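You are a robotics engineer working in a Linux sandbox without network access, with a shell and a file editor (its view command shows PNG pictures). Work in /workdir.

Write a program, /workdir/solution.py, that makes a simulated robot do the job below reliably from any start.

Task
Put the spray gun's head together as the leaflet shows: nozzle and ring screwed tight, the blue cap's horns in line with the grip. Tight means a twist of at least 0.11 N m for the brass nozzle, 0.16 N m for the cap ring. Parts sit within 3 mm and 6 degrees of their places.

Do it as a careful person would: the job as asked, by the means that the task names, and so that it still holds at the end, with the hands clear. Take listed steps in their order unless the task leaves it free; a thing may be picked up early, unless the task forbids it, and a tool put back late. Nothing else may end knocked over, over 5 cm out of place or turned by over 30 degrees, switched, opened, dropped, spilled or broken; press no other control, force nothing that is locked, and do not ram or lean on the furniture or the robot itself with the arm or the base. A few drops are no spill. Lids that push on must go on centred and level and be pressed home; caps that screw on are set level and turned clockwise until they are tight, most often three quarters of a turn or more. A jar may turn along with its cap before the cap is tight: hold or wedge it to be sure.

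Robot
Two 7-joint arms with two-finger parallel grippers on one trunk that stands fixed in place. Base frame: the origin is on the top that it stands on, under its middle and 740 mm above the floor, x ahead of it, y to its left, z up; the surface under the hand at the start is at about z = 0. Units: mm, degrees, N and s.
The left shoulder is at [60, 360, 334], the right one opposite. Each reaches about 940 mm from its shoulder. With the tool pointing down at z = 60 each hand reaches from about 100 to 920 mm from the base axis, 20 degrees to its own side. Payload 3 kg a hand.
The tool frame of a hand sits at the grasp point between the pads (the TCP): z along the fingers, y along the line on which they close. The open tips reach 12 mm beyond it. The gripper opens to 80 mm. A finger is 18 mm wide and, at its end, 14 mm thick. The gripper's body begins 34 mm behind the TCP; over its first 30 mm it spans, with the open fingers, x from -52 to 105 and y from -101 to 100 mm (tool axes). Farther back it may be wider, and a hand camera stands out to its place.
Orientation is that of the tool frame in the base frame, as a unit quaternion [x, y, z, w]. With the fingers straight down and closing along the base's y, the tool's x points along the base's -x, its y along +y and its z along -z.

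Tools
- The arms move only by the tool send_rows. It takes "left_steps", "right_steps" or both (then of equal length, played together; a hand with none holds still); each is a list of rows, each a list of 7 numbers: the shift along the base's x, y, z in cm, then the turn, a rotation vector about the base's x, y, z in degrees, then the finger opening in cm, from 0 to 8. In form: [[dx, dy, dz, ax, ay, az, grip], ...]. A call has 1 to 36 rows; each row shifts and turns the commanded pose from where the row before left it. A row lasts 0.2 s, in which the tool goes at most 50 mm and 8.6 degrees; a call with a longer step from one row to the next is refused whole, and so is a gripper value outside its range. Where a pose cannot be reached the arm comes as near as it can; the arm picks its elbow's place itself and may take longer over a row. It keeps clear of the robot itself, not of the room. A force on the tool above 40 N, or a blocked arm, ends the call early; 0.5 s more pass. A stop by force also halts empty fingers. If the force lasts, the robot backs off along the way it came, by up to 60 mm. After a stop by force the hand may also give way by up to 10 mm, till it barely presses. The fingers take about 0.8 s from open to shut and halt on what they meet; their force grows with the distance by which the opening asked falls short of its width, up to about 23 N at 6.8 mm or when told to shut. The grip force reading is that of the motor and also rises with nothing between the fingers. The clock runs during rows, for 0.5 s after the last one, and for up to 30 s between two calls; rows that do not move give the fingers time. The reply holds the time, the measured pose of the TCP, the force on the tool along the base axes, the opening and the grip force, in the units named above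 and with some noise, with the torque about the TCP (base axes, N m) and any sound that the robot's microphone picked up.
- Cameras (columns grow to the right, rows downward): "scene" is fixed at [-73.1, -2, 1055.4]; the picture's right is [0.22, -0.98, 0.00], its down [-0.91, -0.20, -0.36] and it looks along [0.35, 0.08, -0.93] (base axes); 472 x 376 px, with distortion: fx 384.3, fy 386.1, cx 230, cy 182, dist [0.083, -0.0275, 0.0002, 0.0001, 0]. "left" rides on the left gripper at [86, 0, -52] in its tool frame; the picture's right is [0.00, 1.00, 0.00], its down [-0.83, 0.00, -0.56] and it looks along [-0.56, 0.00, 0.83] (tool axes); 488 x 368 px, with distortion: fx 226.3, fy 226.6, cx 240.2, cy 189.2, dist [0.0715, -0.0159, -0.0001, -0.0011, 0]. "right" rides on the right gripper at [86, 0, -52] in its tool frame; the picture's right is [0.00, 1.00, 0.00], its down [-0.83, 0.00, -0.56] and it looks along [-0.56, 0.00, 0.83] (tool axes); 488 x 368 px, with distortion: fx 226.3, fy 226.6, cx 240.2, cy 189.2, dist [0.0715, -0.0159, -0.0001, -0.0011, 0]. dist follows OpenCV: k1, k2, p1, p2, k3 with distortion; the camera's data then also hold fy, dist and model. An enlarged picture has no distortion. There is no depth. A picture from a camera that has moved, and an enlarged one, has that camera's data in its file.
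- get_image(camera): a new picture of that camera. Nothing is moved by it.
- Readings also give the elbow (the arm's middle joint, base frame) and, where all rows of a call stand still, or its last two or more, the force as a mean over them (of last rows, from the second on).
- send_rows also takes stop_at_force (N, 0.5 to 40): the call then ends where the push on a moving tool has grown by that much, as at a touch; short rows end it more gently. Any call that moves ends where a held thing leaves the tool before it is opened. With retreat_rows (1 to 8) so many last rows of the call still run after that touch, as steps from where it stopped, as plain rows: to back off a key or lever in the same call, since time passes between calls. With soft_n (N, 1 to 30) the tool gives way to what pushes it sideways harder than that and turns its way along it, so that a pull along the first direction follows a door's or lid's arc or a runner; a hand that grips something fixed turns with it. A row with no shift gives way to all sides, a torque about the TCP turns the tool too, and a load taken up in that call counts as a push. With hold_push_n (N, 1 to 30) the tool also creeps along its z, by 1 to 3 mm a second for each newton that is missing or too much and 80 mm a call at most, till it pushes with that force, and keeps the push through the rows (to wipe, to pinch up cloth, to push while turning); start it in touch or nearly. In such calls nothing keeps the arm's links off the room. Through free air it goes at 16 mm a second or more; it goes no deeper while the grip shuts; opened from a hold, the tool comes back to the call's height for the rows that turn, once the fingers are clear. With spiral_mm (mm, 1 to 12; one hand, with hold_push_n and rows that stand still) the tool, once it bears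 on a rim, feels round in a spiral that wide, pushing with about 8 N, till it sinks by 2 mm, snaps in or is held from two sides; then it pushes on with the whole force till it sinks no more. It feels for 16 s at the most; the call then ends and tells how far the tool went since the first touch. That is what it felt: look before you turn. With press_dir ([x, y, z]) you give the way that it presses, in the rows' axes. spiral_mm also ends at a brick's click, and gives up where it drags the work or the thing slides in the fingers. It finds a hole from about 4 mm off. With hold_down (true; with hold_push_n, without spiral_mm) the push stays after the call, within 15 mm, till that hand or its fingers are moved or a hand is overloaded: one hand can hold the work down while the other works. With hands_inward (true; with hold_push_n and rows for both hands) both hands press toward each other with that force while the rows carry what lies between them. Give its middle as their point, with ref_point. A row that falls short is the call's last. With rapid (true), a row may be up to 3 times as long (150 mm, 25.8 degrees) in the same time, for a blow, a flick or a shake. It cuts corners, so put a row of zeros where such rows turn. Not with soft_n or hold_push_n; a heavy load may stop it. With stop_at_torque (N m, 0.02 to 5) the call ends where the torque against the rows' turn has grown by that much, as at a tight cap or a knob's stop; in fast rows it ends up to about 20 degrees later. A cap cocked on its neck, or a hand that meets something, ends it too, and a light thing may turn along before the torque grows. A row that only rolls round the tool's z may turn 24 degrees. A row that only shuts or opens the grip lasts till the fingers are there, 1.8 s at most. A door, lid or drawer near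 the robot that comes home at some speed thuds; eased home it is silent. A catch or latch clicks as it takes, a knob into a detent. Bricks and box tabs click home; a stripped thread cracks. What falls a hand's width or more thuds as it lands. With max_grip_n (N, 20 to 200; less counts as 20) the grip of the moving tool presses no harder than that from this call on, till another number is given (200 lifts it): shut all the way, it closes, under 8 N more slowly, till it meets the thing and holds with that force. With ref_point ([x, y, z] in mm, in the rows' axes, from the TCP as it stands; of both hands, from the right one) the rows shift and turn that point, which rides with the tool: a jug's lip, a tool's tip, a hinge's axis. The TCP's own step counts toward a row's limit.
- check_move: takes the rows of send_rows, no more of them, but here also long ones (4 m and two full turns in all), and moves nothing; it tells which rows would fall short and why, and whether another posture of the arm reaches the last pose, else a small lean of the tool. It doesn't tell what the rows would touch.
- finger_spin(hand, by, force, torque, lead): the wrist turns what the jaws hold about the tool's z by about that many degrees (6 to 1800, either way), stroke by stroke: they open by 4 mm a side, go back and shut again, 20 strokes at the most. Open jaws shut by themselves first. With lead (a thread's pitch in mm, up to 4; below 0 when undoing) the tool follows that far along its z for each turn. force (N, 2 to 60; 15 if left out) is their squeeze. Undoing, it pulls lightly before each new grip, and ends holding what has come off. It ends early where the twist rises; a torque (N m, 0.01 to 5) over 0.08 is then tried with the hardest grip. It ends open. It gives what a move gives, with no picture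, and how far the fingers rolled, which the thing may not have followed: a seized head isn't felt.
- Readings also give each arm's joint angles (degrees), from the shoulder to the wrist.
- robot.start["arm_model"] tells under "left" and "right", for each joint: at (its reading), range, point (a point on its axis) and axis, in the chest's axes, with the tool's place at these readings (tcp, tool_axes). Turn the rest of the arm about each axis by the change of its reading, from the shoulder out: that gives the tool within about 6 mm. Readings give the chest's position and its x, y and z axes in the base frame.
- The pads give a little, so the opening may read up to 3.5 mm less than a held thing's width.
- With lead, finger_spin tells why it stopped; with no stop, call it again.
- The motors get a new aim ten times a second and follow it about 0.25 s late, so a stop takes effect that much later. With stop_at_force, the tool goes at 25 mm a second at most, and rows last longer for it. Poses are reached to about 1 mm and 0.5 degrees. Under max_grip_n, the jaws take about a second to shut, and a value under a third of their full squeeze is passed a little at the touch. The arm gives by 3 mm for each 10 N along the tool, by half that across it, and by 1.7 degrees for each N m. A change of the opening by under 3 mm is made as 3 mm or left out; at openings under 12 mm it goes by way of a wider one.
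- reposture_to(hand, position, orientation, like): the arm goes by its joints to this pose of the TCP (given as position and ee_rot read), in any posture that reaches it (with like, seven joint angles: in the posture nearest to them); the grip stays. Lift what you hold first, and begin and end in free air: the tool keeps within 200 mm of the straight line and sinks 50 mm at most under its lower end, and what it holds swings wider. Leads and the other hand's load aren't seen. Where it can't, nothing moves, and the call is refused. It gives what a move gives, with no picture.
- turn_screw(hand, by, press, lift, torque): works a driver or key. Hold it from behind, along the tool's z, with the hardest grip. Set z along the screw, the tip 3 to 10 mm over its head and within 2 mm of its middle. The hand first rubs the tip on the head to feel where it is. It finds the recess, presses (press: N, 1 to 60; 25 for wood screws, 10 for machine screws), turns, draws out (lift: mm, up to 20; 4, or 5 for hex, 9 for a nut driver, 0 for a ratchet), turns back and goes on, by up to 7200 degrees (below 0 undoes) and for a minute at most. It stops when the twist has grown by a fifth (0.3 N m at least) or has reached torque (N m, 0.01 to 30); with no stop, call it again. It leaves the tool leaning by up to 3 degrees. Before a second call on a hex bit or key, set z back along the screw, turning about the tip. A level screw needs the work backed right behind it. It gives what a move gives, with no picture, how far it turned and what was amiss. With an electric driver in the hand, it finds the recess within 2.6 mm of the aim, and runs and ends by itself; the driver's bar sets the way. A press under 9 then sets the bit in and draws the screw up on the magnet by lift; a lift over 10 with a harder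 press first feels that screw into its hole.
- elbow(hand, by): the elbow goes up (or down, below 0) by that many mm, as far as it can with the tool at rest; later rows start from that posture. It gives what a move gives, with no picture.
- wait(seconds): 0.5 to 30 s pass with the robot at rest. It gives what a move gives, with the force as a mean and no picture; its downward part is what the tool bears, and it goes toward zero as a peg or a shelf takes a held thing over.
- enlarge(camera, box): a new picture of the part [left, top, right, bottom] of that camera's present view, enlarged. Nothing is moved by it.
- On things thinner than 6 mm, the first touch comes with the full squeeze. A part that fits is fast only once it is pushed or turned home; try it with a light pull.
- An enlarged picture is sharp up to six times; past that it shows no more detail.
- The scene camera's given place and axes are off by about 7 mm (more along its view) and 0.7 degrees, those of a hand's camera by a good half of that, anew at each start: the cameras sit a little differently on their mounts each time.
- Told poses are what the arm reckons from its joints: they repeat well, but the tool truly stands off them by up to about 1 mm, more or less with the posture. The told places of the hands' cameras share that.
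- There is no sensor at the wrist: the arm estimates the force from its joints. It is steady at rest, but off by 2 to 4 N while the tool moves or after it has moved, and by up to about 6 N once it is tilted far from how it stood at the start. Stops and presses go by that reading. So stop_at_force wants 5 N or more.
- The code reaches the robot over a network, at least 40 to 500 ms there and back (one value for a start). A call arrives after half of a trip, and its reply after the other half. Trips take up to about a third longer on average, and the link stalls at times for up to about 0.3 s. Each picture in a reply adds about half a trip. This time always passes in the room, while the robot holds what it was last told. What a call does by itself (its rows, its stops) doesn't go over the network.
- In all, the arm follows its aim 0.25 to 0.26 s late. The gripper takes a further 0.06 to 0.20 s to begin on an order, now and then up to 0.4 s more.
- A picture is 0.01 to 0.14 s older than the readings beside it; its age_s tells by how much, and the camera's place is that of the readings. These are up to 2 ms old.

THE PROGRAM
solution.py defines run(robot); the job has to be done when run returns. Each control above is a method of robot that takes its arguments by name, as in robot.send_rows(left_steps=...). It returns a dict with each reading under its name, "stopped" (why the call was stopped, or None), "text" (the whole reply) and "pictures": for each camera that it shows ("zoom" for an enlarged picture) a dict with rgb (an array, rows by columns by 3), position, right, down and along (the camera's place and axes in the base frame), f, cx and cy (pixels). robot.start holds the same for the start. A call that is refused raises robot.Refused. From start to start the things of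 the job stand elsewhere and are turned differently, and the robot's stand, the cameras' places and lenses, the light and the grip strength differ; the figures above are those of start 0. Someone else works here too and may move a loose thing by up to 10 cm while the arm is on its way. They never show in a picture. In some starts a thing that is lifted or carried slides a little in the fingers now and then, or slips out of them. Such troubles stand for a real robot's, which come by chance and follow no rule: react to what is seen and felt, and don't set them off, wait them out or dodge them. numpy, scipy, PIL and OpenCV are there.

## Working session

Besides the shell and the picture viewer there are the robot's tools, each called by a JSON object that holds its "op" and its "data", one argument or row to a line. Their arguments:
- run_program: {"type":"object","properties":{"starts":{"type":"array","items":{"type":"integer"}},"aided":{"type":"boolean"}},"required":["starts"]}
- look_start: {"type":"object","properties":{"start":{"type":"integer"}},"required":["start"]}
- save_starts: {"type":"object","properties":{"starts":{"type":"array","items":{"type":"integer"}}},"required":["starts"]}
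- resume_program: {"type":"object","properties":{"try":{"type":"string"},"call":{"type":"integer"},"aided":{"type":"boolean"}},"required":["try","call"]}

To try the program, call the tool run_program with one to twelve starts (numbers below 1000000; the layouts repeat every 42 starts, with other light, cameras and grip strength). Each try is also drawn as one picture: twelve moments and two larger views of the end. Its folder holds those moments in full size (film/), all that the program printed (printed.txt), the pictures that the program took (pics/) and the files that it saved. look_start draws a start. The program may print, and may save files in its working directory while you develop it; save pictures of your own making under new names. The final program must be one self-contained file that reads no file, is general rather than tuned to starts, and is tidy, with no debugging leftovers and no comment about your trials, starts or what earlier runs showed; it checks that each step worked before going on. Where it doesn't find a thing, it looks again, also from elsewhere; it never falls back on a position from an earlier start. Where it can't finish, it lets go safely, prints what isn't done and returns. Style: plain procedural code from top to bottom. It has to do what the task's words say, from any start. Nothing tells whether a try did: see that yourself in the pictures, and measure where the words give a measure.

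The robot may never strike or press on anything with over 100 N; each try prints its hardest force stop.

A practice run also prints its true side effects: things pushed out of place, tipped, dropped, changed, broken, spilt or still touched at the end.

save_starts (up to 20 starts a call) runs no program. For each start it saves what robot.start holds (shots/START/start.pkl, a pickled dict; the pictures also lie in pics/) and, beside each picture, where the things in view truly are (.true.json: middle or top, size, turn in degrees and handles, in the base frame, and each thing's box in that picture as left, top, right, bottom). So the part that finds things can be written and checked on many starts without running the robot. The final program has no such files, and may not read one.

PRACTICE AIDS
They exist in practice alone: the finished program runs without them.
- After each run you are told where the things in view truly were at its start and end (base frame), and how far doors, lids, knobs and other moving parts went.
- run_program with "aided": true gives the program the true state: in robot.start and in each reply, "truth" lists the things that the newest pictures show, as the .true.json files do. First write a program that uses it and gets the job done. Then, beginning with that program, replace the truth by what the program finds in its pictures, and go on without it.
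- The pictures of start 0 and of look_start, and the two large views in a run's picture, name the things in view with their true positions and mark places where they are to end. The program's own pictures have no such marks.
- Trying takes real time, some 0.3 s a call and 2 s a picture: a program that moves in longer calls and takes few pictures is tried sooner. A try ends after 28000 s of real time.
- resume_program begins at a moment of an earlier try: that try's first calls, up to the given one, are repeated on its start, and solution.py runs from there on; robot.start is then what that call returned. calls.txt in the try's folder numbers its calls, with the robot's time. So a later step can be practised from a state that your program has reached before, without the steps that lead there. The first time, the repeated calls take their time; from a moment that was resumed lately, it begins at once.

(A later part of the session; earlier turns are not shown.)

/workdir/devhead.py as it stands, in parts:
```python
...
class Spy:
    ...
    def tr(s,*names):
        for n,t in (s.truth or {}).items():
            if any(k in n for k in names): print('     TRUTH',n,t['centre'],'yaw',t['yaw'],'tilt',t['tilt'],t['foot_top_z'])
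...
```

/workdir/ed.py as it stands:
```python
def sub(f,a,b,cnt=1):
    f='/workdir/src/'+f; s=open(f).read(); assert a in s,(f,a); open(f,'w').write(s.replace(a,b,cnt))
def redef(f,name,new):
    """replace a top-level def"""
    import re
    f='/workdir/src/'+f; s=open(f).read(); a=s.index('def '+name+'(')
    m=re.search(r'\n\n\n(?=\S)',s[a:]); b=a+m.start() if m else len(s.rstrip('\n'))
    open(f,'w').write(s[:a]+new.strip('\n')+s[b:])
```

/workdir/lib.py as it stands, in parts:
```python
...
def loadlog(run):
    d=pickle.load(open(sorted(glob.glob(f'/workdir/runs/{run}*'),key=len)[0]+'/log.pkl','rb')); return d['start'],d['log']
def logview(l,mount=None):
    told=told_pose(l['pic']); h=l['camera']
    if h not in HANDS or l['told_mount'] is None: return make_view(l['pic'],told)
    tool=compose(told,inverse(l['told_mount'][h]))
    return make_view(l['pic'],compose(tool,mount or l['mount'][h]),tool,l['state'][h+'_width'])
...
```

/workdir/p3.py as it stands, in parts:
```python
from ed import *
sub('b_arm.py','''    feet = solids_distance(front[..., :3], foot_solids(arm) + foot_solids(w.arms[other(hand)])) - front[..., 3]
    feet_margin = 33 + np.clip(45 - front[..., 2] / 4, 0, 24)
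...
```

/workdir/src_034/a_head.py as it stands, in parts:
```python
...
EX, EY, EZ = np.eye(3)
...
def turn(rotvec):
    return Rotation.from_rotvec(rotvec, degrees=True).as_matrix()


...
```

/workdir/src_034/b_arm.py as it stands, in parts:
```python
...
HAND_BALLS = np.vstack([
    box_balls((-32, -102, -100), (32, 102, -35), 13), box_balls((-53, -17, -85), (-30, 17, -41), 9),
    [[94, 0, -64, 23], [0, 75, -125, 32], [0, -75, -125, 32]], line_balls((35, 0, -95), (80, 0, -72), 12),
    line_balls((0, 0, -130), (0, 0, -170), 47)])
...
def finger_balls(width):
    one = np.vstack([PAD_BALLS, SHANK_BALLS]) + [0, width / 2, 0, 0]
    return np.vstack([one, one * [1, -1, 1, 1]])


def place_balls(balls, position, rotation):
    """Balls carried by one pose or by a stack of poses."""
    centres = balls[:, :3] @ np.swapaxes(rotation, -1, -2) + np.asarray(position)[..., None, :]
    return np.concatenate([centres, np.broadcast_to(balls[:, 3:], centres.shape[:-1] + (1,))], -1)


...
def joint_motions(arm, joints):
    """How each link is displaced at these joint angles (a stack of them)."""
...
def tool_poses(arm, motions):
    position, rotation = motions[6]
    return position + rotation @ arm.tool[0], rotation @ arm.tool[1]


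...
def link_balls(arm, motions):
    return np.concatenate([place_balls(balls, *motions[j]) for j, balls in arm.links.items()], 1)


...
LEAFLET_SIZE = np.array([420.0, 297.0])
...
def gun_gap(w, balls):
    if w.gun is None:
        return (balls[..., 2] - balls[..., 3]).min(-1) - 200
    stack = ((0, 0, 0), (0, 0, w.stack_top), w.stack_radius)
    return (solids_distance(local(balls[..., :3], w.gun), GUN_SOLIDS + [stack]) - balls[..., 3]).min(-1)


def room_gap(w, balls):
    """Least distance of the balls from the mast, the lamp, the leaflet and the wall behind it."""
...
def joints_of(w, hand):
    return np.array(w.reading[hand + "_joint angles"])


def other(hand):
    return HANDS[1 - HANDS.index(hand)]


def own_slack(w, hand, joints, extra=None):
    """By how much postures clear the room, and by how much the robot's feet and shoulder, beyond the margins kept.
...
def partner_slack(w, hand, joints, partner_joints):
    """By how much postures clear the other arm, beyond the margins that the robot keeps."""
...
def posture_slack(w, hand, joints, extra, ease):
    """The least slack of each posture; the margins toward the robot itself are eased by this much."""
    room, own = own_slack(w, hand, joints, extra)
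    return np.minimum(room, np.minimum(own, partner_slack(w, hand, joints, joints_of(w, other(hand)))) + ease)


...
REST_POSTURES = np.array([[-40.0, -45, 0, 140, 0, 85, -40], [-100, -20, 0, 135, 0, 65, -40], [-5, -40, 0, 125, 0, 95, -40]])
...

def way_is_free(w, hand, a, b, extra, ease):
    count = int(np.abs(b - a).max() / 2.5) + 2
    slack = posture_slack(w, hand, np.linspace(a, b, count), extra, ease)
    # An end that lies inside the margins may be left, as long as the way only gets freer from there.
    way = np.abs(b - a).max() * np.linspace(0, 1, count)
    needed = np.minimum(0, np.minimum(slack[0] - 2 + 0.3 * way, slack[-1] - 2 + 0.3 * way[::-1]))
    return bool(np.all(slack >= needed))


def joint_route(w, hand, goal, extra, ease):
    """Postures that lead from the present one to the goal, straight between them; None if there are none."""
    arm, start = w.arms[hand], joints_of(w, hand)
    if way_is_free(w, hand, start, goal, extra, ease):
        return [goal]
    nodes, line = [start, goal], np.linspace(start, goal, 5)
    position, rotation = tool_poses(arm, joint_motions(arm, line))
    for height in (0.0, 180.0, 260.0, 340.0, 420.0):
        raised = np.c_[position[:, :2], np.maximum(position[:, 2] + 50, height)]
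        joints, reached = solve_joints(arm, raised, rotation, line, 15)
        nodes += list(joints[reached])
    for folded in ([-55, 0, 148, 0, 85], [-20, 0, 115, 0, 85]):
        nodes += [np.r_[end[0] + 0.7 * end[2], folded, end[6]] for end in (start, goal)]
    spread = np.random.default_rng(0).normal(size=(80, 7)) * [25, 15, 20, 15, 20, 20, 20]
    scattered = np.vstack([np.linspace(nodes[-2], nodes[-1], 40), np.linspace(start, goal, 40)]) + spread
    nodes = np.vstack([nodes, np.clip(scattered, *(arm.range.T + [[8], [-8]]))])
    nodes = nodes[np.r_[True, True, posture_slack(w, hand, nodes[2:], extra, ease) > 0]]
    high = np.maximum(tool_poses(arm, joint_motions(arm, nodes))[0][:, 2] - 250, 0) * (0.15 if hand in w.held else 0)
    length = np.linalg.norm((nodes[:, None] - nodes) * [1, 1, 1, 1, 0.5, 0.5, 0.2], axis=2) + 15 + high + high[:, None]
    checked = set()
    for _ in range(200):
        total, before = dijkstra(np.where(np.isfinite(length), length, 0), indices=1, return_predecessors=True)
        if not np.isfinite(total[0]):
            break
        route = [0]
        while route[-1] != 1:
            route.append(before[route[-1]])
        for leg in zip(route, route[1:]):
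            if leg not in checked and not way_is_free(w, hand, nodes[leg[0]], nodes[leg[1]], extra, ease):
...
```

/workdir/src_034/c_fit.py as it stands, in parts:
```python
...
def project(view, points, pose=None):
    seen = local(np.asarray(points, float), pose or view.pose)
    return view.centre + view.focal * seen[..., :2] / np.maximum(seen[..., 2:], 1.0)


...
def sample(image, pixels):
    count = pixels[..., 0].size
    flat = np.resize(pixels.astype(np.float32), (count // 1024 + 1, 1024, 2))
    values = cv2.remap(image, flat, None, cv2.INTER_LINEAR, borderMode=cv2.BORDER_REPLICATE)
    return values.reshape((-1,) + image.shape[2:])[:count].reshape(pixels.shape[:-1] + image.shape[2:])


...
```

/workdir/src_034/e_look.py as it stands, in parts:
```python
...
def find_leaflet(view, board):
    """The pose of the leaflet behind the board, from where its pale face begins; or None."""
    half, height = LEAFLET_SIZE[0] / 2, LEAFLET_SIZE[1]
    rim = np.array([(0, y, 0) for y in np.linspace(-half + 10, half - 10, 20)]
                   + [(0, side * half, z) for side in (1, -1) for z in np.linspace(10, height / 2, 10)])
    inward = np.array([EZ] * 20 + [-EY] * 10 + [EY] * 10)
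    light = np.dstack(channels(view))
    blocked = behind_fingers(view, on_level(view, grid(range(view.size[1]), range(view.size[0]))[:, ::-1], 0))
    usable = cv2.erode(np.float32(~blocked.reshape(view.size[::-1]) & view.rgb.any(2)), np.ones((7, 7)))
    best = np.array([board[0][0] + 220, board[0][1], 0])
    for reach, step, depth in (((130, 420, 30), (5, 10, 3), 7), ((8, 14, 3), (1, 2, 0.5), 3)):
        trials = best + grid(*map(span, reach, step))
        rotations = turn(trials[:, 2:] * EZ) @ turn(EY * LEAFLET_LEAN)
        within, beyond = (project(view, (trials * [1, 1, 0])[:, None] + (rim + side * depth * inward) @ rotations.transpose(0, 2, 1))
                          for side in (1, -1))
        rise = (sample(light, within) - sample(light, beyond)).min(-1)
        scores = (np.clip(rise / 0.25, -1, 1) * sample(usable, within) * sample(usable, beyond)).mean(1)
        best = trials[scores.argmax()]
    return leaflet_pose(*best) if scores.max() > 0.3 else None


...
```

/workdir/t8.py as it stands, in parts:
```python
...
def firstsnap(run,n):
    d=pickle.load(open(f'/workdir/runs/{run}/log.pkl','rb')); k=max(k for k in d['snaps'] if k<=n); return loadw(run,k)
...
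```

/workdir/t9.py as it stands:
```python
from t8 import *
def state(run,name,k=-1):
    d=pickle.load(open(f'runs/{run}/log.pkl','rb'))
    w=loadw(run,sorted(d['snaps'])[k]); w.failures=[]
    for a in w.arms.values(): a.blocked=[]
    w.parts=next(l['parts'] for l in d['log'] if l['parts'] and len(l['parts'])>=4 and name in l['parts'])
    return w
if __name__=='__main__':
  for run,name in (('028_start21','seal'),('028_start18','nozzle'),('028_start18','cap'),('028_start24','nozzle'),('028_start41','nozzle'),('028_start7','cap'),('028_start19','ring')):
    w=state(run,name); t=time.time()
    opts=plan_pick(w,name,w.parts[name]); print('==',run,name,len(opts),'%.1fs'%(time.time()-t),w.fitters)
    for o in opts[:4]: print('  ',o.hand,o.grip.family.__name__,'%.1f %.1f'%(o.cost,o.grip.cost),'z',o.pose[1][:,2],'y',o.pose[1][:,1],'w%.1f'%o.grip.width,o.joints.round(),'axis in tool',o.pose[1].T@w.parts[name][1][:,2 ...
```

```bash
cd /workdir && cat > t23.py <<'E'
from t9 import *
def comps(w,hand,joints,extra):
    arm=w.arms[hand]; motions=joint_motions(arm,joints); tool=tool_poses(arm,motions)
    links,body=link_balls(arm,motions),place_balls(np.vstack([HAND_BALLS,extra]),*tool)
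    room,own=own_slack(w,hand,joints,extra)
    return np.c_[joints,tool[0],room_gap(w,links)-12,room_gap(w,body)-14,gun_gap(w,body)-14,room,own,partner_slack(w,hand,joints,joints_of(w,other(hand)))].round()
for run,n in (('034_start9',105),('034_start26',95),('034_start34',41)):
    w=firstsnap(run,n); print(run,w.board[0])
    w.reading['left_joint angles']=REST_POSTURES[0]
    ex=finger_balls(47)
    print(comps(w,'right',np.linspace(REST_POSTURES[1],REST_POSTURES[0],7),ex))
    print(comps(w,'right',np.linspace([-100,-55,0,148,0,85,-40],[0,-55,0,148,0,85,-40],7),ex))
    print(comps(w,'right',np.linspace([-100,-55,0,148,0,85,-40],REST_POSTURES[1],5),ex))
E
python3 t23.py
```

```text
034_start9 [328.5    1.09   4.5 ]
[[-100.  -20.    0.  135.    0.   65.  -40.  -16. -794.  365.  146.  176.  689.  146.  267.  334.]
 [ -90.  -24.    0.  136.    0.   68.  -40.   60. -781.  384.  113.  126.  658.  113.  254.  313.]
 [ -80.  -28.    0.  137.    0.   72.  -40.  130. -755.  402.   70.   83.  624.   70.  242.  296.]
 [ -70.  -32.    0.  138.    0.   75.  -40.  190. -717.  418.   48.   59.  588.   48.  229.  285.]
 [ -60.  -37.    0.  138.    0.   78.  -40.  239. -670.  433.   71.   47.  553.   47.  216.  281.]
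 [ -50.  -41.    0.  139.    0.   82.  -40.  276. -617.  446.  122.   75.  519.   75.  204.  267.]
 [ -40.  -45.    0.  140.    0.   85.  -40.  300. -561.  457.  124.  129.  489.  124.  192.  263.]]
[[-100.  -55.    0.  148.    0.   85.  -40.   13. -627.  441.   84.  230.  584.   84.  147.  202.]
 [ -83.  -55.    0.  148.    0.   85.  -40.   92. -630.  441.   71.  189.  555.   71.  147.  208.]
 [ -67.  -55.    0.  148.    0.   85.  -40.  168. -609.  441.   76.  148.  521.   76.  147.  201.]
 [ -50.  -55.    0.  148.    0.   85.  -40.  235. -568.  441.   75.  135.  483.   75.  147.  215.]
 [ -33.  -55.    0.  148.    0.   85.  -40.  287. -509.  441.  110.  184.  441.  110.  147.  254.]
 [ -17.  -55.    0.  148.    0.   85.  -40.  320. -438.  441.  102.  266.  399.  102.  147.  308.]
 [   0.  -55.    0.  148.    0.   85.  -40.  332. -360.  441.  107.  294.  354.  107.  147.  369.]]
[[-100.  -55.    0.  148.    0.   85.  -40.   13. -627.  441.   84.  230.  584.   84.  147.  202.]
 [-100.  -46.    0.  145.    0.   80.  -40.    6. -669.  432.  116.  222.  613.  116.  176.  238.]
 [-100.  -38.    0.  142.    0.   75.  -40.   -2. -712.  417.  153.  204.  640.  153.  206.  277.]
 [-100.  -29.    0.  138.    0.   70.  -40.   -9. -754.  394.  160.  189.  665.  160.  237.  303.]
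 [-100.  -20.    0.  135.    0.   65.  -40.  -16. -794.  365.  146.  176.  689.  146.  267.  334.]]
034_start26 [280.88  51.05   4.5 ]
[[-100.  -20.    0.  135.    0.   65.  -40.  -16. -793.  365.   80.  109.  717.   80.  267.  334.]
 [ -90.  -24.    0.  136.    0.   68.  -40.   60. -781.  384.   45.   59.  690.   45.  254.  313.]
 [ -80.  -28.    0.  137.    0.   72.  -40.  130. -755.  402.    4.   16.  659.    4.  242.  296.]
 [ -70.  -32.    0.  138.    0.   75.  -40.  190. -717.  418.  -18.   -8.  625.  -18.  229.  284.]
 [ -60.  -37.    0.  138.    0.   78.  -40.  239. -670.  433.   23.  -19.  590.  -19.  216.  281.]
 [ -50.  -41.    0.  139.    0.   82.  -40.  276. -617.  446.   84.   30.  556.   30.  204.  267.]
 [ -40.  -45.    0.  140.    0.   85.  -40.  299. -561.  458.  124.   94.  524.   94.  192.  262.]]
[[-100.  -55.    0.  148.    0.   85.  -40.   13. -627.  441.   84.  179.  606.   84.  147.  202.]
 [ -83.  -55.    0.  148.    0.   85.  -40.   92. -629.  441.   71.  121.  582.   71.  147.  208.]
 [ -67.  -55.    0.  148.    0.   85.  -40.  168. -609.  441.   75.   81.  550.   75.  147.  201.]
 [ -50.  -55.    0.  148.    0.   85.  -40.  234. -568.  441.   74.   78.  514.   74.  147.  215.]
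 [ -33.  -55.    0.  148.    0.   85.  -40.  287. -509.  441.  110.  143.  474.  110.  147.  253.]
 [ -17.  -55.    0.  148.    0.   85.  -40.  320. -438.  441.  102.  230.  430.  102.  147.  308.]
 [   0.  -55.    0.  148.    0.   85.  -40.  331. -360.  441.  106.  267.  387.  106.  147.  369.]]
[[-100.  -55.    0.  148.    0.   85.  -40.   13. -627.  441.   84.  179.  606.   84.  147.  202.]
 [-100.  -46.    0.  145.    0.   80.  -40.    5. -669.  432.  115.  156.  637.  115.  176.  238.]
 [-100.  -38.    0.  142.    0.   75.  -40.   -2. -712.  417.  113.  137.  665.  113.  206.  277.]
 [-100.  -29.    0.  138.    0.   70.  -40.   -9. -753.  394.   93.  122.  692.   93.  237.  303.]
 [-100.  -20.    0.  135.    0.   65.  -40.  -16. -793.  365.   80.  109.  717.   80.  267.  334.]]
034_start34 [328.36  97.5    4.5 ]
[[-100.  -20.    0.  135.    0.   65.  -40.  -16. -794.  365.   91.  120.  777.   91.  267.  334.]
 [ -90.  -24.    0.  136.    0.   68.  -40.   60. -781.  384.   54.   70.  746.   54.  254.  313.]
 [ -80.  -28.    0.  137.    0.   72.  -40.  130. -755.  402.   15.   27.  711.   15.  242.  296.]
 [ -70.  -32.    0.  138.    0.   75.  -40.  190. -717.  418.  -14.   -2.  674.  -14.  229.  284.]
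 [ -60.  -37.    0.  138.    0.   78.  -40.  239. -670.  433.  -21.  -14.  635.  -21.  216.  281.]
 [ -50.  -41.    0.  139.    0.   82.  -40.  276. -617.  446.   26.  -19.  597.  -19.  204.  267.]
 [ -40.  -45.    0.  140.    0.   85.  -40.  300. -561.  458.   85.   34.  562.   34.  192.  262.]]
[[-100.  -55.    0.  148.    0.   85.  -40.   13. -627.  441.   84.  182.  661.   84.  147.  202.]
 [ -83.  -55.    0.  148.    0.   85.  -40.   92. -630.  441.   71.  127.  633.   71.  147.  208.]
 [ -67.  -55.    0.  148.    0.   85.  -40.  168. -609.  441.   75.   84.  598.   75.  147.  201.]
 [ -50.  -55.    0.  148.    0.   85.  -40.  235. -568.  441.   74.   47.  557.   47.  147.  215.]
 [ -33.  -55.    0.  148.    0.   85.  -40.  287. -509.  441.  110.   88.  510.   88.  147.  254.]
 [ -17.  -55.    0.  148.    0.   85.  -40.  320. -438.  441.  102.  171.  461.  102.  147.  308.]
 [   0.  -55.    0.  148.    0.   85.  -40.  332. -360.  441.  106.  264.  418.  106.  147.  369.]]
[[-100.  -55.    0.  148.    0.   85.  -40.   13. -627.  441.   84.  182.  661.   84.  147.  202.]
 [-100.  -46.    0.  145.    0.   80.  -40.    6. -669.  432.  116.  164.  692.  116.  176.  238.]
 [-100.  -38.    0.  142.    0.   75.  -40.   -2. -712.  417.  119.  148.  722.  119.  206.  277.]
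 [-100.  -29.    0.  138.    0.   70.  -40.   -9. -754.  394.  104.  133.  751.  104.  237.  303.]
 [-100.  -20.    0.  135.    0.   65.  -40.  -16. -794.  365.   91.  120.  777.   91.  267.  334.]]
```

```bash
cd /workdir && cat > v23.py <<'E'
from t9 import *
ims=[]
for run in ('034_start28','030_start13','030_start5','034_start25'):
    st,log=loadlog(run)
    i=next(i for i,l in enumerate(log) if l['leaflet'] is not None)
    l=log[i-1]; v=logview(l); lf=log[i]['leaflet']
    im=cv2.resize(v.rgb,None,fx=1.3,fy=1.3)
    half,h=LEAFLET_SIZE[0]/2,LEAFLET_SIZE[1]
    P=lf[0]+np.array([(0,-half,h),(0,-half,0),(0,half,0),(0,half,h)])@lf[1].T
    cv2.polylines(im,[np.int32(project(v,P)*1.3)],True,(0,255,0),1)
    ims.append(im)
cv2.imwrite('v.png',np.vstack([np.hstack(ims[:2]),np.hstack(ims[2:])])[...,::-1])
E
python3 v23.py
```

```text
(no output)
```

View /workdir/v.png

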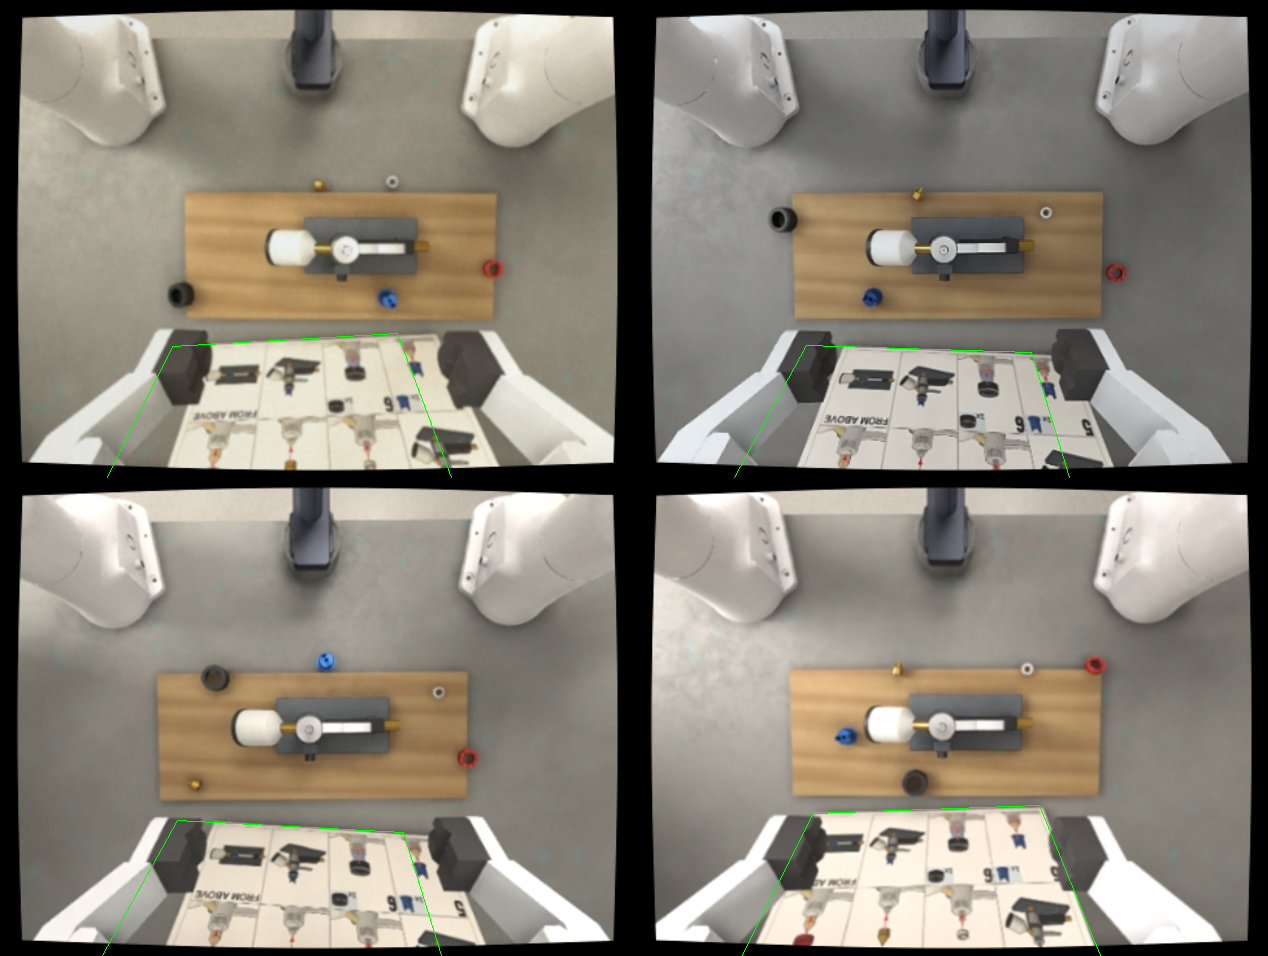

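```bash
cd /workdir && cat > /tmp/p.py <<'E'
import sys; sys.path.insert(0,'/workdir')
from ed import *
sub('src/e_look.py','''    rim = np.array([(0, y, 0) for y in np.linspace(-half + 10, half - 10, 20)]
                   + [(0, side * half, z) for side in (1, -1) for z in np.linspace(10, height / 2, 10)])
    inward = np.array([EZ] * 20 + [-EY] * 10 + [EY] * 10)
''','''    # The lower edge, the two sides, and the lower edge's line beyond the corners, where no edge may show.
    rim = np.array([(0, y, 0) for y in np.linspace(-half + 10, half - 10, 20)]
                   + [(0, side * half, z) for side in (1, -1) for z in np.linspace(10, height / 2, 10)]
                   + [(0, side * (half + y), 0) for side in (1, -1) for y in np.linspace(10, 70, 5)])
    inward = np.array([EZ] * 20 + [-EY] * 10 + [EY] * 10 + [EZ] * 10)
''')
sub('src/e_look.py','''        scores = (np.clip(rise / 0.25, -1, 1) * sample(usable, within) * sample(usable, beyond)).mean(1)
''','''        edges = np.clip(rise / 0.25, -1, 1) * sample(usable, within) * sample(usable, beyond)
        scores = edges[:, :40].mean(1) - np.maximum(edges[:, 40:], 0).mean(1) / 2
''')
E
python3 /tmp/p.py; cat ed.py; cat > t24.py <<'E'
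from t9 import *
import sys
for r in sorted(glob.glob('runs/03[04]_*'))+sorted(glob.glob('runs/029_*')):
    st,log=loadlog(r[5:])
    i=next(i for i,l in enumerate(log) if l['leaflet'] is not None)
    v=logview(log[i-1]); tr=[t for e in log for t in (e['truth'] or []) if 'leaflet' in t['name']][0]
    lf=find_leaflet(v,log[i]['board']); yaw=tr['yaw']+90
    true=np.array(tr['centre'])*[1,1,0]-turn(EZ*yaw)@EX*98
    print(r,'old',(log[i]['leaflet'][0]-true)[:2].round(),'new',None if lf is None else ((lf[0]-true)[:2].round(), round(np.degrees(np.arctan2(-lf[1][0,1],lf[1][1,1]))-yaw,1)))
E
python3 t24.py
```

```text
def sub(f,a,b,cnt=1):
    f='/workdir/src/'+f; s=open(f).read(); assert a in s,(f,a); open(f,'w').write(s.replace(a,b,cnt))
def redef(f,name,new):
    """replace a top-level def"""
    import re
    f='/workdir/src/'+f; s=open(f).read(); a=s.index('def '+name+'(')
    m=re.search(r'\n\n\n(?=\S)',s[a:]); b=a+m.start() if m else len(s.rstrip('\n'))
    open(f,'w').write(s[:a]+new.strip('\n')+s[b:])
runs/030_start11 old [-1. -4.] new (array([-1., -2.]), np.float64(-0.0))
runs/030_start12 old [ 6. -0.] new (array([ 6., -0.]), np.float64(0.5))
runs/030_start13 old [ -1. -70.] new (array([ -1., -70.]), np.float64(1.0))
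runs/030_start14 old [ 5. -4.] new (array([ 4., -4.]), np.float64(0.0))
runs/030_start15 old [ 0. -2.] new (array([ 0., -0.]), np.float64(0.0))
runs/030_start16 old [ 1. -9.] new (array([ 1., -9.]), np.float64(-0.5))
runs/030_start17 old [-1. -1.] new (array([-1., -1.]), np.float64(-0.5))
runs/030_start21 old [ 2. -2.] new (array([ 2., -2.]), np.float64(0.5))
runs/030_start4 old [-1.  1.] new (array([-1.,  1.]), np.float64(0.5))
runs/030_start5 old [ -0. -69.] new (array([ -2., -71.]), np.float64(0.0))
runs/030_start8 old [-1. -3.] new (array([-1., -3.]), np.float64(1.0))
runs/030_start9 old [1. 1.] new (array([1., 1.]), np.float64(0.0))
runs/034_start20 old [3. 0.] new (array([3., 0.]), np.float64(0.5))
runs/034_start21 old [ 1. -2.] new (array([ 1., -2.]), np.float64(0.0))
runs/034_start22 old [2. 2.] new (array([2., 2.]), np.float64(0.0))
runs/034_start23 old [-1. -2.] new (array([-1., -2.]), np.float64(0.5))
runs/034_start25 old [-3. -5.] new (array([-3., -5.]), np.float64(1.0))
runs/034_start26 old [0. 1.] new (array([0., 1.]), np.float64(0.5))
runs/034_start27 old [0. 2.] new (array([0., 2.]), np.float64(-0.0))
runs/034_start28 old [  4. -67.] new (array([  4., -67.]), np.float64(0.5))
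runs/034_start29 old [ 1. -0.] new (array([ 1., -0.]), np.float64(-0.5))
runs/034_start32 old [ 1. -0.] new (array([ 1., -0.]), np.float64(0.0))
runs/034_start34 old [-2. -6.] new (array([-2., -6.]), np.float64(1.0))
runs/034_start9 old [2. 1.] new (array([2., 1.]), np.float64(0.0))
runs/029_start10 old [2. 1.] new (array([2., 1.]), np.float64(-1.0))
runs/029_start18 old [ 4. -3.] new (array([ 4., -3.]), np.float64(0.0))
runs/029_start19 old [1. 1.] new (array([1., 1.]), np.float64(-1.0))
runs/029_start21 old [ 3. -2.] new (array([ 2., -2.]), np.float64(0.0))
runs/029_start24 old [ 0. -3.] new (array([ 0., -3.]), np.float64(0.5))
runs/029_start30 old [-1. -2.] new (array([-1., -2.]), np.float64(0.0))
runs/029_start31 old [ 1. -1.] new (array([ 1., -1.]), np.float64(0.0))
runs/029_start35 old [1. 3.] new (array([1., 3.]), np.float64(0.0))
runs/029_start4 old [-0. -1.] new (array([-1.,  1.]), np.float64(0.5))
runs/029_start41 old [ 0. -1.] new (array([ 0., -1.]), np.float64(0.0))
runs/029_start6 old [ 1. -5.] new (array([ 1., -5.]), np.float64(-0.5))
runs/029_start7 old [ 0. -2.] new (array([ 0., -2.]), np.float64(0.5))Traceback (most recent call last):
  File "/tmp/p.py", line 3, in <module>
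    sub('src/e_look.py','''    rim = np.array([(0, y, 0) for y in np.linspace(-half + 10, half - 10, 20)]
    ~~~^^^^^^^^^^^^^^^^^^^^^^^^^^^^^^^^^^^^^^^^^^^^^^^^^^^^^^^^^^^^^^^^^^^^^^^^^^^^^^^^^^^^^^^^^^^^^^^^^^
                       + [(0, side * half, z) for side in (1, -1) for z in np.linspace(10, height / 2, 10)])
                       ^^^^^^^^^^^^^^^^^^^^^^^^^^^^^^^^^^^^^^^^^^^^^^^^^^^^^^^^^^^^^^^^^^^^^^^^^^^^^^^^^^^^^
    ...<5 lines>...
        inward = np.array([EZ] * 20 + [-EY] * 10 + [EY] * 10 + [EZ] * 10)
        ^^^^^^^^^^^^^^^^^^^^^^^^^^^^^^^^^^^^^^^^^^^^^^^^^^^^^^^^^^^^^^^^^
    ''')
    ^^^^
  File "/workdir/ed.py", line 2, in sub
    f='/workdir/src/'+f; s=open(f).read(); assert a in s,(f,a); open(f,'w').write(s.replace(a,b,cnt))
                           ~~~~^^^
FileNotFoundError: [Errno 2] No such file or directory: '/workdir/src/src/e_look.py'
```

```bash
cd /workdir && sed -i "s#'src/e_look.py'#'e_look.py'#" /tmp/p.py && python3 /tmp/p.py && sed -i 's/round(np.degrees(np.arctan2(-lf\[1\]\[0,1\],lf\[1\]\[1,1\]))-yaw,1)/float(round(np.degrees(np.arctan2(-lf[1][0,1],lf[1][1,1]))-yaw,1))/' t24.py && python3 t24.py | awk '{print}' | cut -c6- | paste - - | cut -c1-170
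```

```text
030_start11 old [-1. -4.] new (array([-1., -2.]), -0.0)	030_start12 old [ 6. -0.] new (array([ 5., -0.]), 0.0)
030_start13 old [ -1. -70.] new (array([2., 2.]), -0.5)	030_start14 old [ 5. -4.] new (array([ 5., -4.]), 0.5)
030_start15 old [ 0. -2.] new (array([1., 2.]), 0.0)	030_start16 old [ 1. -9.] new (array([ 1., -9.]), 0.0)
030_start17 old [-1. -1.] new (array([-1., -1.]), -0.5)	030_start21 old [ 2. -2.] new (array([ 2., -2.]), 0.5)
030_start4 old [-1.  1.] new (array([-1.,  1.]), 0.5)	030_start5 old [ -0. -69.] new (array([ 4., -3.]), 0.5)
030_start8 old [-1. -3.] new (array([ 0., -1.]), 0.0)	030_start9 old [1. 1.] new (array([1., 1.]), 0.0)
034_start20 old [3. 0.] new (array([3., 0.]), 0.5)	034_start21 old [ 1. -2.] new (array([ 1., -2.]), 0.0)
034_start22 old [2. 2.] new (array([2., 2.]), 0.0)	034_start23 old [-1. -2.] new (array([-1., -2.]), 0.5)
034_start25 old [-3. -5.] new (array([-3., -3.]), 0.0)	034_start26 old [0. 1.] new (array([0., 1.]), 0.5)
034_start27 old [0. 2.] new (array([0., 2.]), -0.0)	034_start28 old [  4. -67.] new (array([2., 5.]), 0.0)
034_start29 old [ 1. -0.] new (array([ 3., -0.]), 0.0)	034_start32 old [ 1. -0.] new (array([ 1., -0.]), 0.0)
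034_start34 old [-2. -6.] new (array([-2., -4.]), 0.5)	034_start9 old [2. 1.] new (array([2., 1.]), 0.0)
029_start10 old [2. 1.] new (array([2., 1.]), -1.0)	029_start18 old [ 4. -3.] new (array([ 4., -3.]), 0.0)
029_start19 old [1. 1.] new (array([1., 1.]), -1.0)	029_start21 old [ 3. -2.] new (array([ 2., -2.]), 0.0)
029_start24 old [ 0. -3.] new (array([ 0., -3.]), 0.5)	029_start30 old [-1. -2.] new (array([-1., -2.]), 0.0)
029_start31 old [ 1. -1.] new (array([ 1., -1.]), 0.0)	029_start35 old [1. 3.] new (array([1., 3.]), 0.0)
029_start4 old [-0. -1.] new (array([-0., -1.]), 0.5)	029_start41 old [ 0. -1.] new (array([ 0., -1.]), 0.0)
029_start6 old [ 1. -5.] new (array([ 1., -5.]), -0.5)	029_start7 old [ 0. -2.] new (array([ 0., -2.]), 0.5)
```

```bash
cd /workdir && cat > /tmp/p.py <<'E'
import sys; sys.path.insert(0,'/workdir')
from ed import *
sub('b_arm.py','''    for folded in ([-55, 0, 148, 0, 85], [-20, 0, 115, 0, 85]):
        nodes += [np.r_[end[0] + 0.7 * end[2], folded, end[6]] for end in (start, goal)]
    spread = np.random.default_rng(0).normal(size=(80, 7)) * [25, 15, 20, 15, 20, 20, 20]
    scattered = np.vstack([np.linspace(nodes[-2], nodes[-1], 40), np.linspace(start, goal, 40)]) + spread
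''','''    for folded in ([-55, 0, 148, 0, 85], [-20, 0, 115, 0, 85]):
        ends = [np.r_[end[0] + 0.7 * end[2], folded, end[6]] for end in (start, goal)]
        nodes += list(np.linspace(*ends, 6))
    spread = np.random.default_rng(0).normal(size=(80, 7)) * [25, 15, 20, 15, 20, 20, 20]
    scattered = np.vstack([np.linspace(*ends, 40), np.linspace(start, goal, 40)]) + spread
''')
E
python3 /tmp/p.py; cat > t25.py <<'E'
from t9 import *
import re
for r in sorted(glob.glob('runs/03[04]_*')):
    L=open(r+'/dbg.txt').read().split('\n'); n=0; q={}; held=False
    for l in L:
        m=re.match(r'\s+\[(\d+)\] \S+ \S+ (\w) .* w([\d.]+)/([\d.]+) q(\[[^\]]*\])',l)
        if m: n=int(m.group(1)); q[m.group(2)]=eval(m.group(5)); wd=float(m.group(3)); held=float(m.group(4))>5
        if l.startswith('NO ROUTE'):
            hand=l.split()[2]; a,b=[np.array(x.split(),float) for x in re.findall(r'\[([^\]]*)\]',l)]
            w=firstsnap(r[5:],n); w.reading[hand+'_joint angles']=a; w.reading[other(hand)+'_joint angles']=q[other(hand)[0]]
            for x in w.arms.values(): x.blocked=[]
            ex=finger_balls(wd); 
            if held: ex=np.vstack([ex,[[0,0,6,26]]])
            t=time.time(); rt=joint_route(w,hand,b,ex,0); e=0
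            if rt is None: rt=joint_route(w,hand,b,ex,25); e=25
            print(r,n,hand,a.round(),b.round(),None if rt is None else (len(rt),e),'%.1fs'%(time.time()-t), '' if rt else (own_slack(w,hand,np.array([a,b]),ex),partner_slack(w,hand,np.array([a,b]),joints_of(w,other(hand)))))
E
python3 t25.py
```

```text
runs/030_start21 119 left [ 25. -16.   2. 117.  15. 108.  28.] [-120.   -9.  161.  167.  156.  -12.   54.] None 8.7s ((array([196.23,  -1.01]), array([264.74, -11.82])), array([300.73, 314.09]))
runs/034_start25 136 right [-101.  -20.    1.  135.    0.   65.  -40.] [ 41.  42.  34. 112. -21.  29. -82.] None 6.1s ((array([144.45,  -1.11]), array([267.34,  27.76])), array([424.35,  19.71]))
runs/034_start25 139 right [-100.  -21.    0.  132.   -0.   70.  -40.] [  73.   35.    3.  112.   20.   28. -110.] None 6.9s ((array([139.8 ,   0.64]), array([276.13,  27.07])), array([359.37,  16.53]))
runs/034_start25 243 right [-100.  -22.   -0.  128.   -0.   74.  -40.] [ -2.  20.  37. 144. -62.  22. -68.] None 3.9s ((array([134.97,  -5.93]), array([285.85, 145.85])), array([325.44, 273.64]))
runs/034_start26 98 right [-101.  -20.    1.  135.    0.   65.  -40.] [  65.   54.    0.   74.   -0.   52. -130.] None 6.3s ((array([79.53,  5.66]), array([267.38,  85.37])), array([428.16,  32.9 ]))
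runs/034_start26 100 right [-100.  -21.    0.  132.    0.   70.  -40.] [ 50.  56.  21.  74. -22.  54. -45.] None 6.2s ((array([74.86,  5.58]), array([275.79, 104.06])), array([328.03,  24.53]))
runs/034_start26 101 right [-100.  -22.   -0.  128.    0.   74.  -40.] [  38.   63.   40.   72.  -42.   59. -171.] None 5.8s ((array([69.21,  5.26]), array([285.92, 103.45])), array([325.44,  38.57]))
runs/034_start26 110 right [-101.  -20.    1.  135.    0.   65.  -40.] [ 79.  56. -20.  74.  20.  53.  -5.] None 6.2s ((array([79.34,  4.95]), array([267.75,  72.36])), array([428.16,   8.43]))
runs/034_start26 118 right [-100.  -21.    0.  131.    0.   70.  -40.] [  63.   46.    2.   94.   -8.   27. -150.] None 6.5s ((array([74.07,  4.32]), array([276.39,  96.49])), array([328.03,  23.45]))
runs/034_start26 119 right [-100.  -22.   -0.  128.    0.   74.  -40.] [  37.   53.   33.   91.  -48.   36. -128.] None 6.0s ((array([69.43,  4.62]), array([286.47, 109.21])), array([325.87,  67.4 ]))
runs/034_start26 126 right [-101.  -20.    0.  135.    0.   65.  -40.] [65. 53. -1. 76.  1. 51. 34.] None 6.2s ((array([79.32,  6.41]), array([268.12,  87.61])), array([428.39,  34.55]))
runs/034_start26 128 right [-100.  -21.    0.  131.    0.   70.  -40.] [ 51.  55.  19.  75. -20.  53. -91.] None 6.1s ((array([74.66,  6.47]), array([276.43, 103.54])), array([328.28,  23.66]))
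runs/034_start26 129 right [-100.  -22.   -0.  128.   -0.   74.  -40.] [ 38.  62.  40.  73. -42.  59.  -6.] None 6.5s ((array([69.72,  5.41]), array([286.3 , 105.28])), array([325.75,  40.35]))
runs/034_start28 64 right [  44.   63.   32.   61.  -37.   85. -192.] [ 54.  41.  41. 118. -63.  84. -15.] None 7.7s ((array([ 1.05, -9.81]), array([132.06,   9.64])), array([49.41, 11.31]))
runs/034_start34 40 right [ 57.   6.   5. 133.  -0.  41.  46.] [-100.  -20.    0.  135.    0.   65.  -40.] (2, 0) 3.8s 
runs/034_start34 42 right [ 56.   1.   5. 131.   0.  48.  46.] [-100.  -20.    0.  135.    0.   65.  -40.] (2, 0) 4.2s 
runs/034_start9 110 right [-100.  -20.   -0.  135.    0.   65.  -40.] [60. 48.  0. 86. -0. 46. 30.] None 7.2s ((array([145.65,   5.41]), array([267.78, 143.25])), array([334.23,  58.98]))
runs/034_start9 111 right [-99. -21.  -1. 131.  -0.  70. -40.] [ 44.  50.  20.  85. -20.  48. -34.] None 6.7s ((array([141.54,   6.23]), array([274.81, 161.13])), array([329.44,  77.25]))
runs/034_start9 160 right [-98. -22.  -1. 128.  -0.  74. -40.] [ -7.  17.  40. 148. -30.  22. -90.] None 4.4s ((array([135.76,   4.08]), array([284.48, 150.  ])), array([324.78, 309.13]))
runs/034_start9 161 right [-98. -22.  -2. 123.  -1.  78. -40.] [  34.   12.    4.  149.   -3.   19. -110.] None 5.3s ((array([131.06,   3.79]), array([296.4 , 201.09])), array([323.75, 269.16]))
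```

```bash
cd /workdir && cat > /tmp/p.py <<'E'
import sys; sys.path.insert(0,'/workdir')
from ed import *
redef('b_arm.py','way_is_free','''
def way_is_free(w, hand, a, b, extra, ease):
    """Whether the straight way between two postures keeps the margins; it is tried in long steps first."""
    for step in (25, 2.5):
        count = int(np.abs(b - a).max() / step) + 2
        slack = posture_slack(w, hand, np.linspace(a, b, count), extra, ease)
        # An end that lies inside the margins may be left, as long as the way only gets freer from there.
        way = np.abs(b - a).max() * np.linspace(0, 1, count)
        if np.any(slack < np.minimum(0, np.minimum(slack[0] - 2 + 0.3 * way, slack[-1] - 2 + 0.3 * way[::-1]))):
            return False
    return True
''')
sub('b_arm.py','for _ in range(200):','for _ in range(800):')
E
python3 /tmp/p.py; python3 t25.py
```

```text
runs/030_start21 119 left [ 25. -16.   2. 117.  15. 108.  28.] [-120.   -9.  161.  167.  156.  -12.   54.] (4, 25) 3.4s 
runs/034_start25 136 right [-101.  -20.    1.  135.    0.   65.  -40.] [ 41.  42.  34. 112. -21.  29. -82.] (3, 0) 1.7s 
runs/034_start25 139 right [-100.  -21.    0.  132.   -0.   70.  -40.] [  73.   35.    3.  112.   20.   28. -110.] (2, 0) 1.3s 
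runs/034_start25 243 right [-100.  -22.   -0.  128.   -0.   74.  -40.] [ -2.  20.  37. 144. -62.  22. -68.] (3, 0) 2.9s 
runs/034_start26 98 right [-101.  -20.    1.  135.    0.   65.  -40.] [  65.   54.    0.   74.   -0.   52. -130.] (3, 0) 1.5s 
runs/034_start26 100 right [-100.  -21.    0.  132.    0.   70.  -40.] [ 50.  56.  21.  74. -22.  54. -45.] (3, 0) 1.2s 
runs/034_start26 101 right [-100.  -22.   -0.  128.    0.   74.  -40.] [  38.   63.   40.   72.  -42.   59. -171.] (3, 0) 1.5s 
runs/034_start26 110 right [-101.  -20.    1.  135.    0.   65.  -40.] [ 79.  56. -20.  74.  20.  53.  -5.] (3, 0) 1.4s 
runs/034_start26 118 right [-100.  -21.    0.  131.    0.   70.  -40.] [  63.   46.    2.   94.   -8.   27. -150.] (3, 0) 1.4s 
runs/034_start26 119 right [-100.  -22.   -0.  128.    0.   74.  -40.] [  37.   53.   33.   91.  -48.   36. -128.] (3, 0) 1.1s 
runs/034_start26 126 right [-101.  -20.    0.  135.    0.   65.  -40.] [65. 53. -1. 76.  1. 51. 34.] (3, 0) 1.3s 
runs/034_start26 128 right [-100.  -21.    0.  131.    0.   70.  -40.] [ 51.  55.  19.  75. -20.  53. -91.] (3, 0) 1.3s 
runs/034_start26 129 right [-100.  -22.   -0.  128.   -0.   74.  -40.] [ 38.  62.  40.  73. -42.  59.  -6.] (3, 0) 1.7s 
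runs/034_start28 64 right [  44.   63.   32.   61.  -37.   85. -192.] [ 54.  41.  41. 118. -63.  84. -15.] None 3.9s ((array([ 1.05, -9.81]), array([132.06,   9.64])), array([49.41, 11.31]))
runs/034_start34 40 right [ 57.   6.   5. 133.  -0.  41.  46.] [-100.  -20.    0.  135.    0.   65.  -40.] (2, 0) 1.4s 
runs/034_start34 42 right [ 56.   1.   5. 131.   0.  48.  46.] [-100.  -20.    0.  135.    0.   65.  -40.] (2, 0) 1.5s 
runs/034_start9 110 right [-100.  -20.   -0.  135.    0.   65.  -40.] [60. 48.  0. 86. -0. 46. 30.] (3, 0) 2.2s 
runs/034_start9 111 right [-99. -21.  -1. 131.  -0.  70. -40.] [ 44.  50.  20.  85. -20.  48. -34.] (3, 0) 1.9s 
runs/034_start9 160 right [-98. -22.  -1. 128.  -0.  74. -40.] [ -7.  17.  40. 148. -30.  22. -90.] (3, 0) 3.5s 
runs/034_start9 161 right [-98. -22.  -2. 123.  -1.  78. -40.] [  34.   12.    4.  149.   -3.   19. -110.] (2, 0) 1.5s 
```

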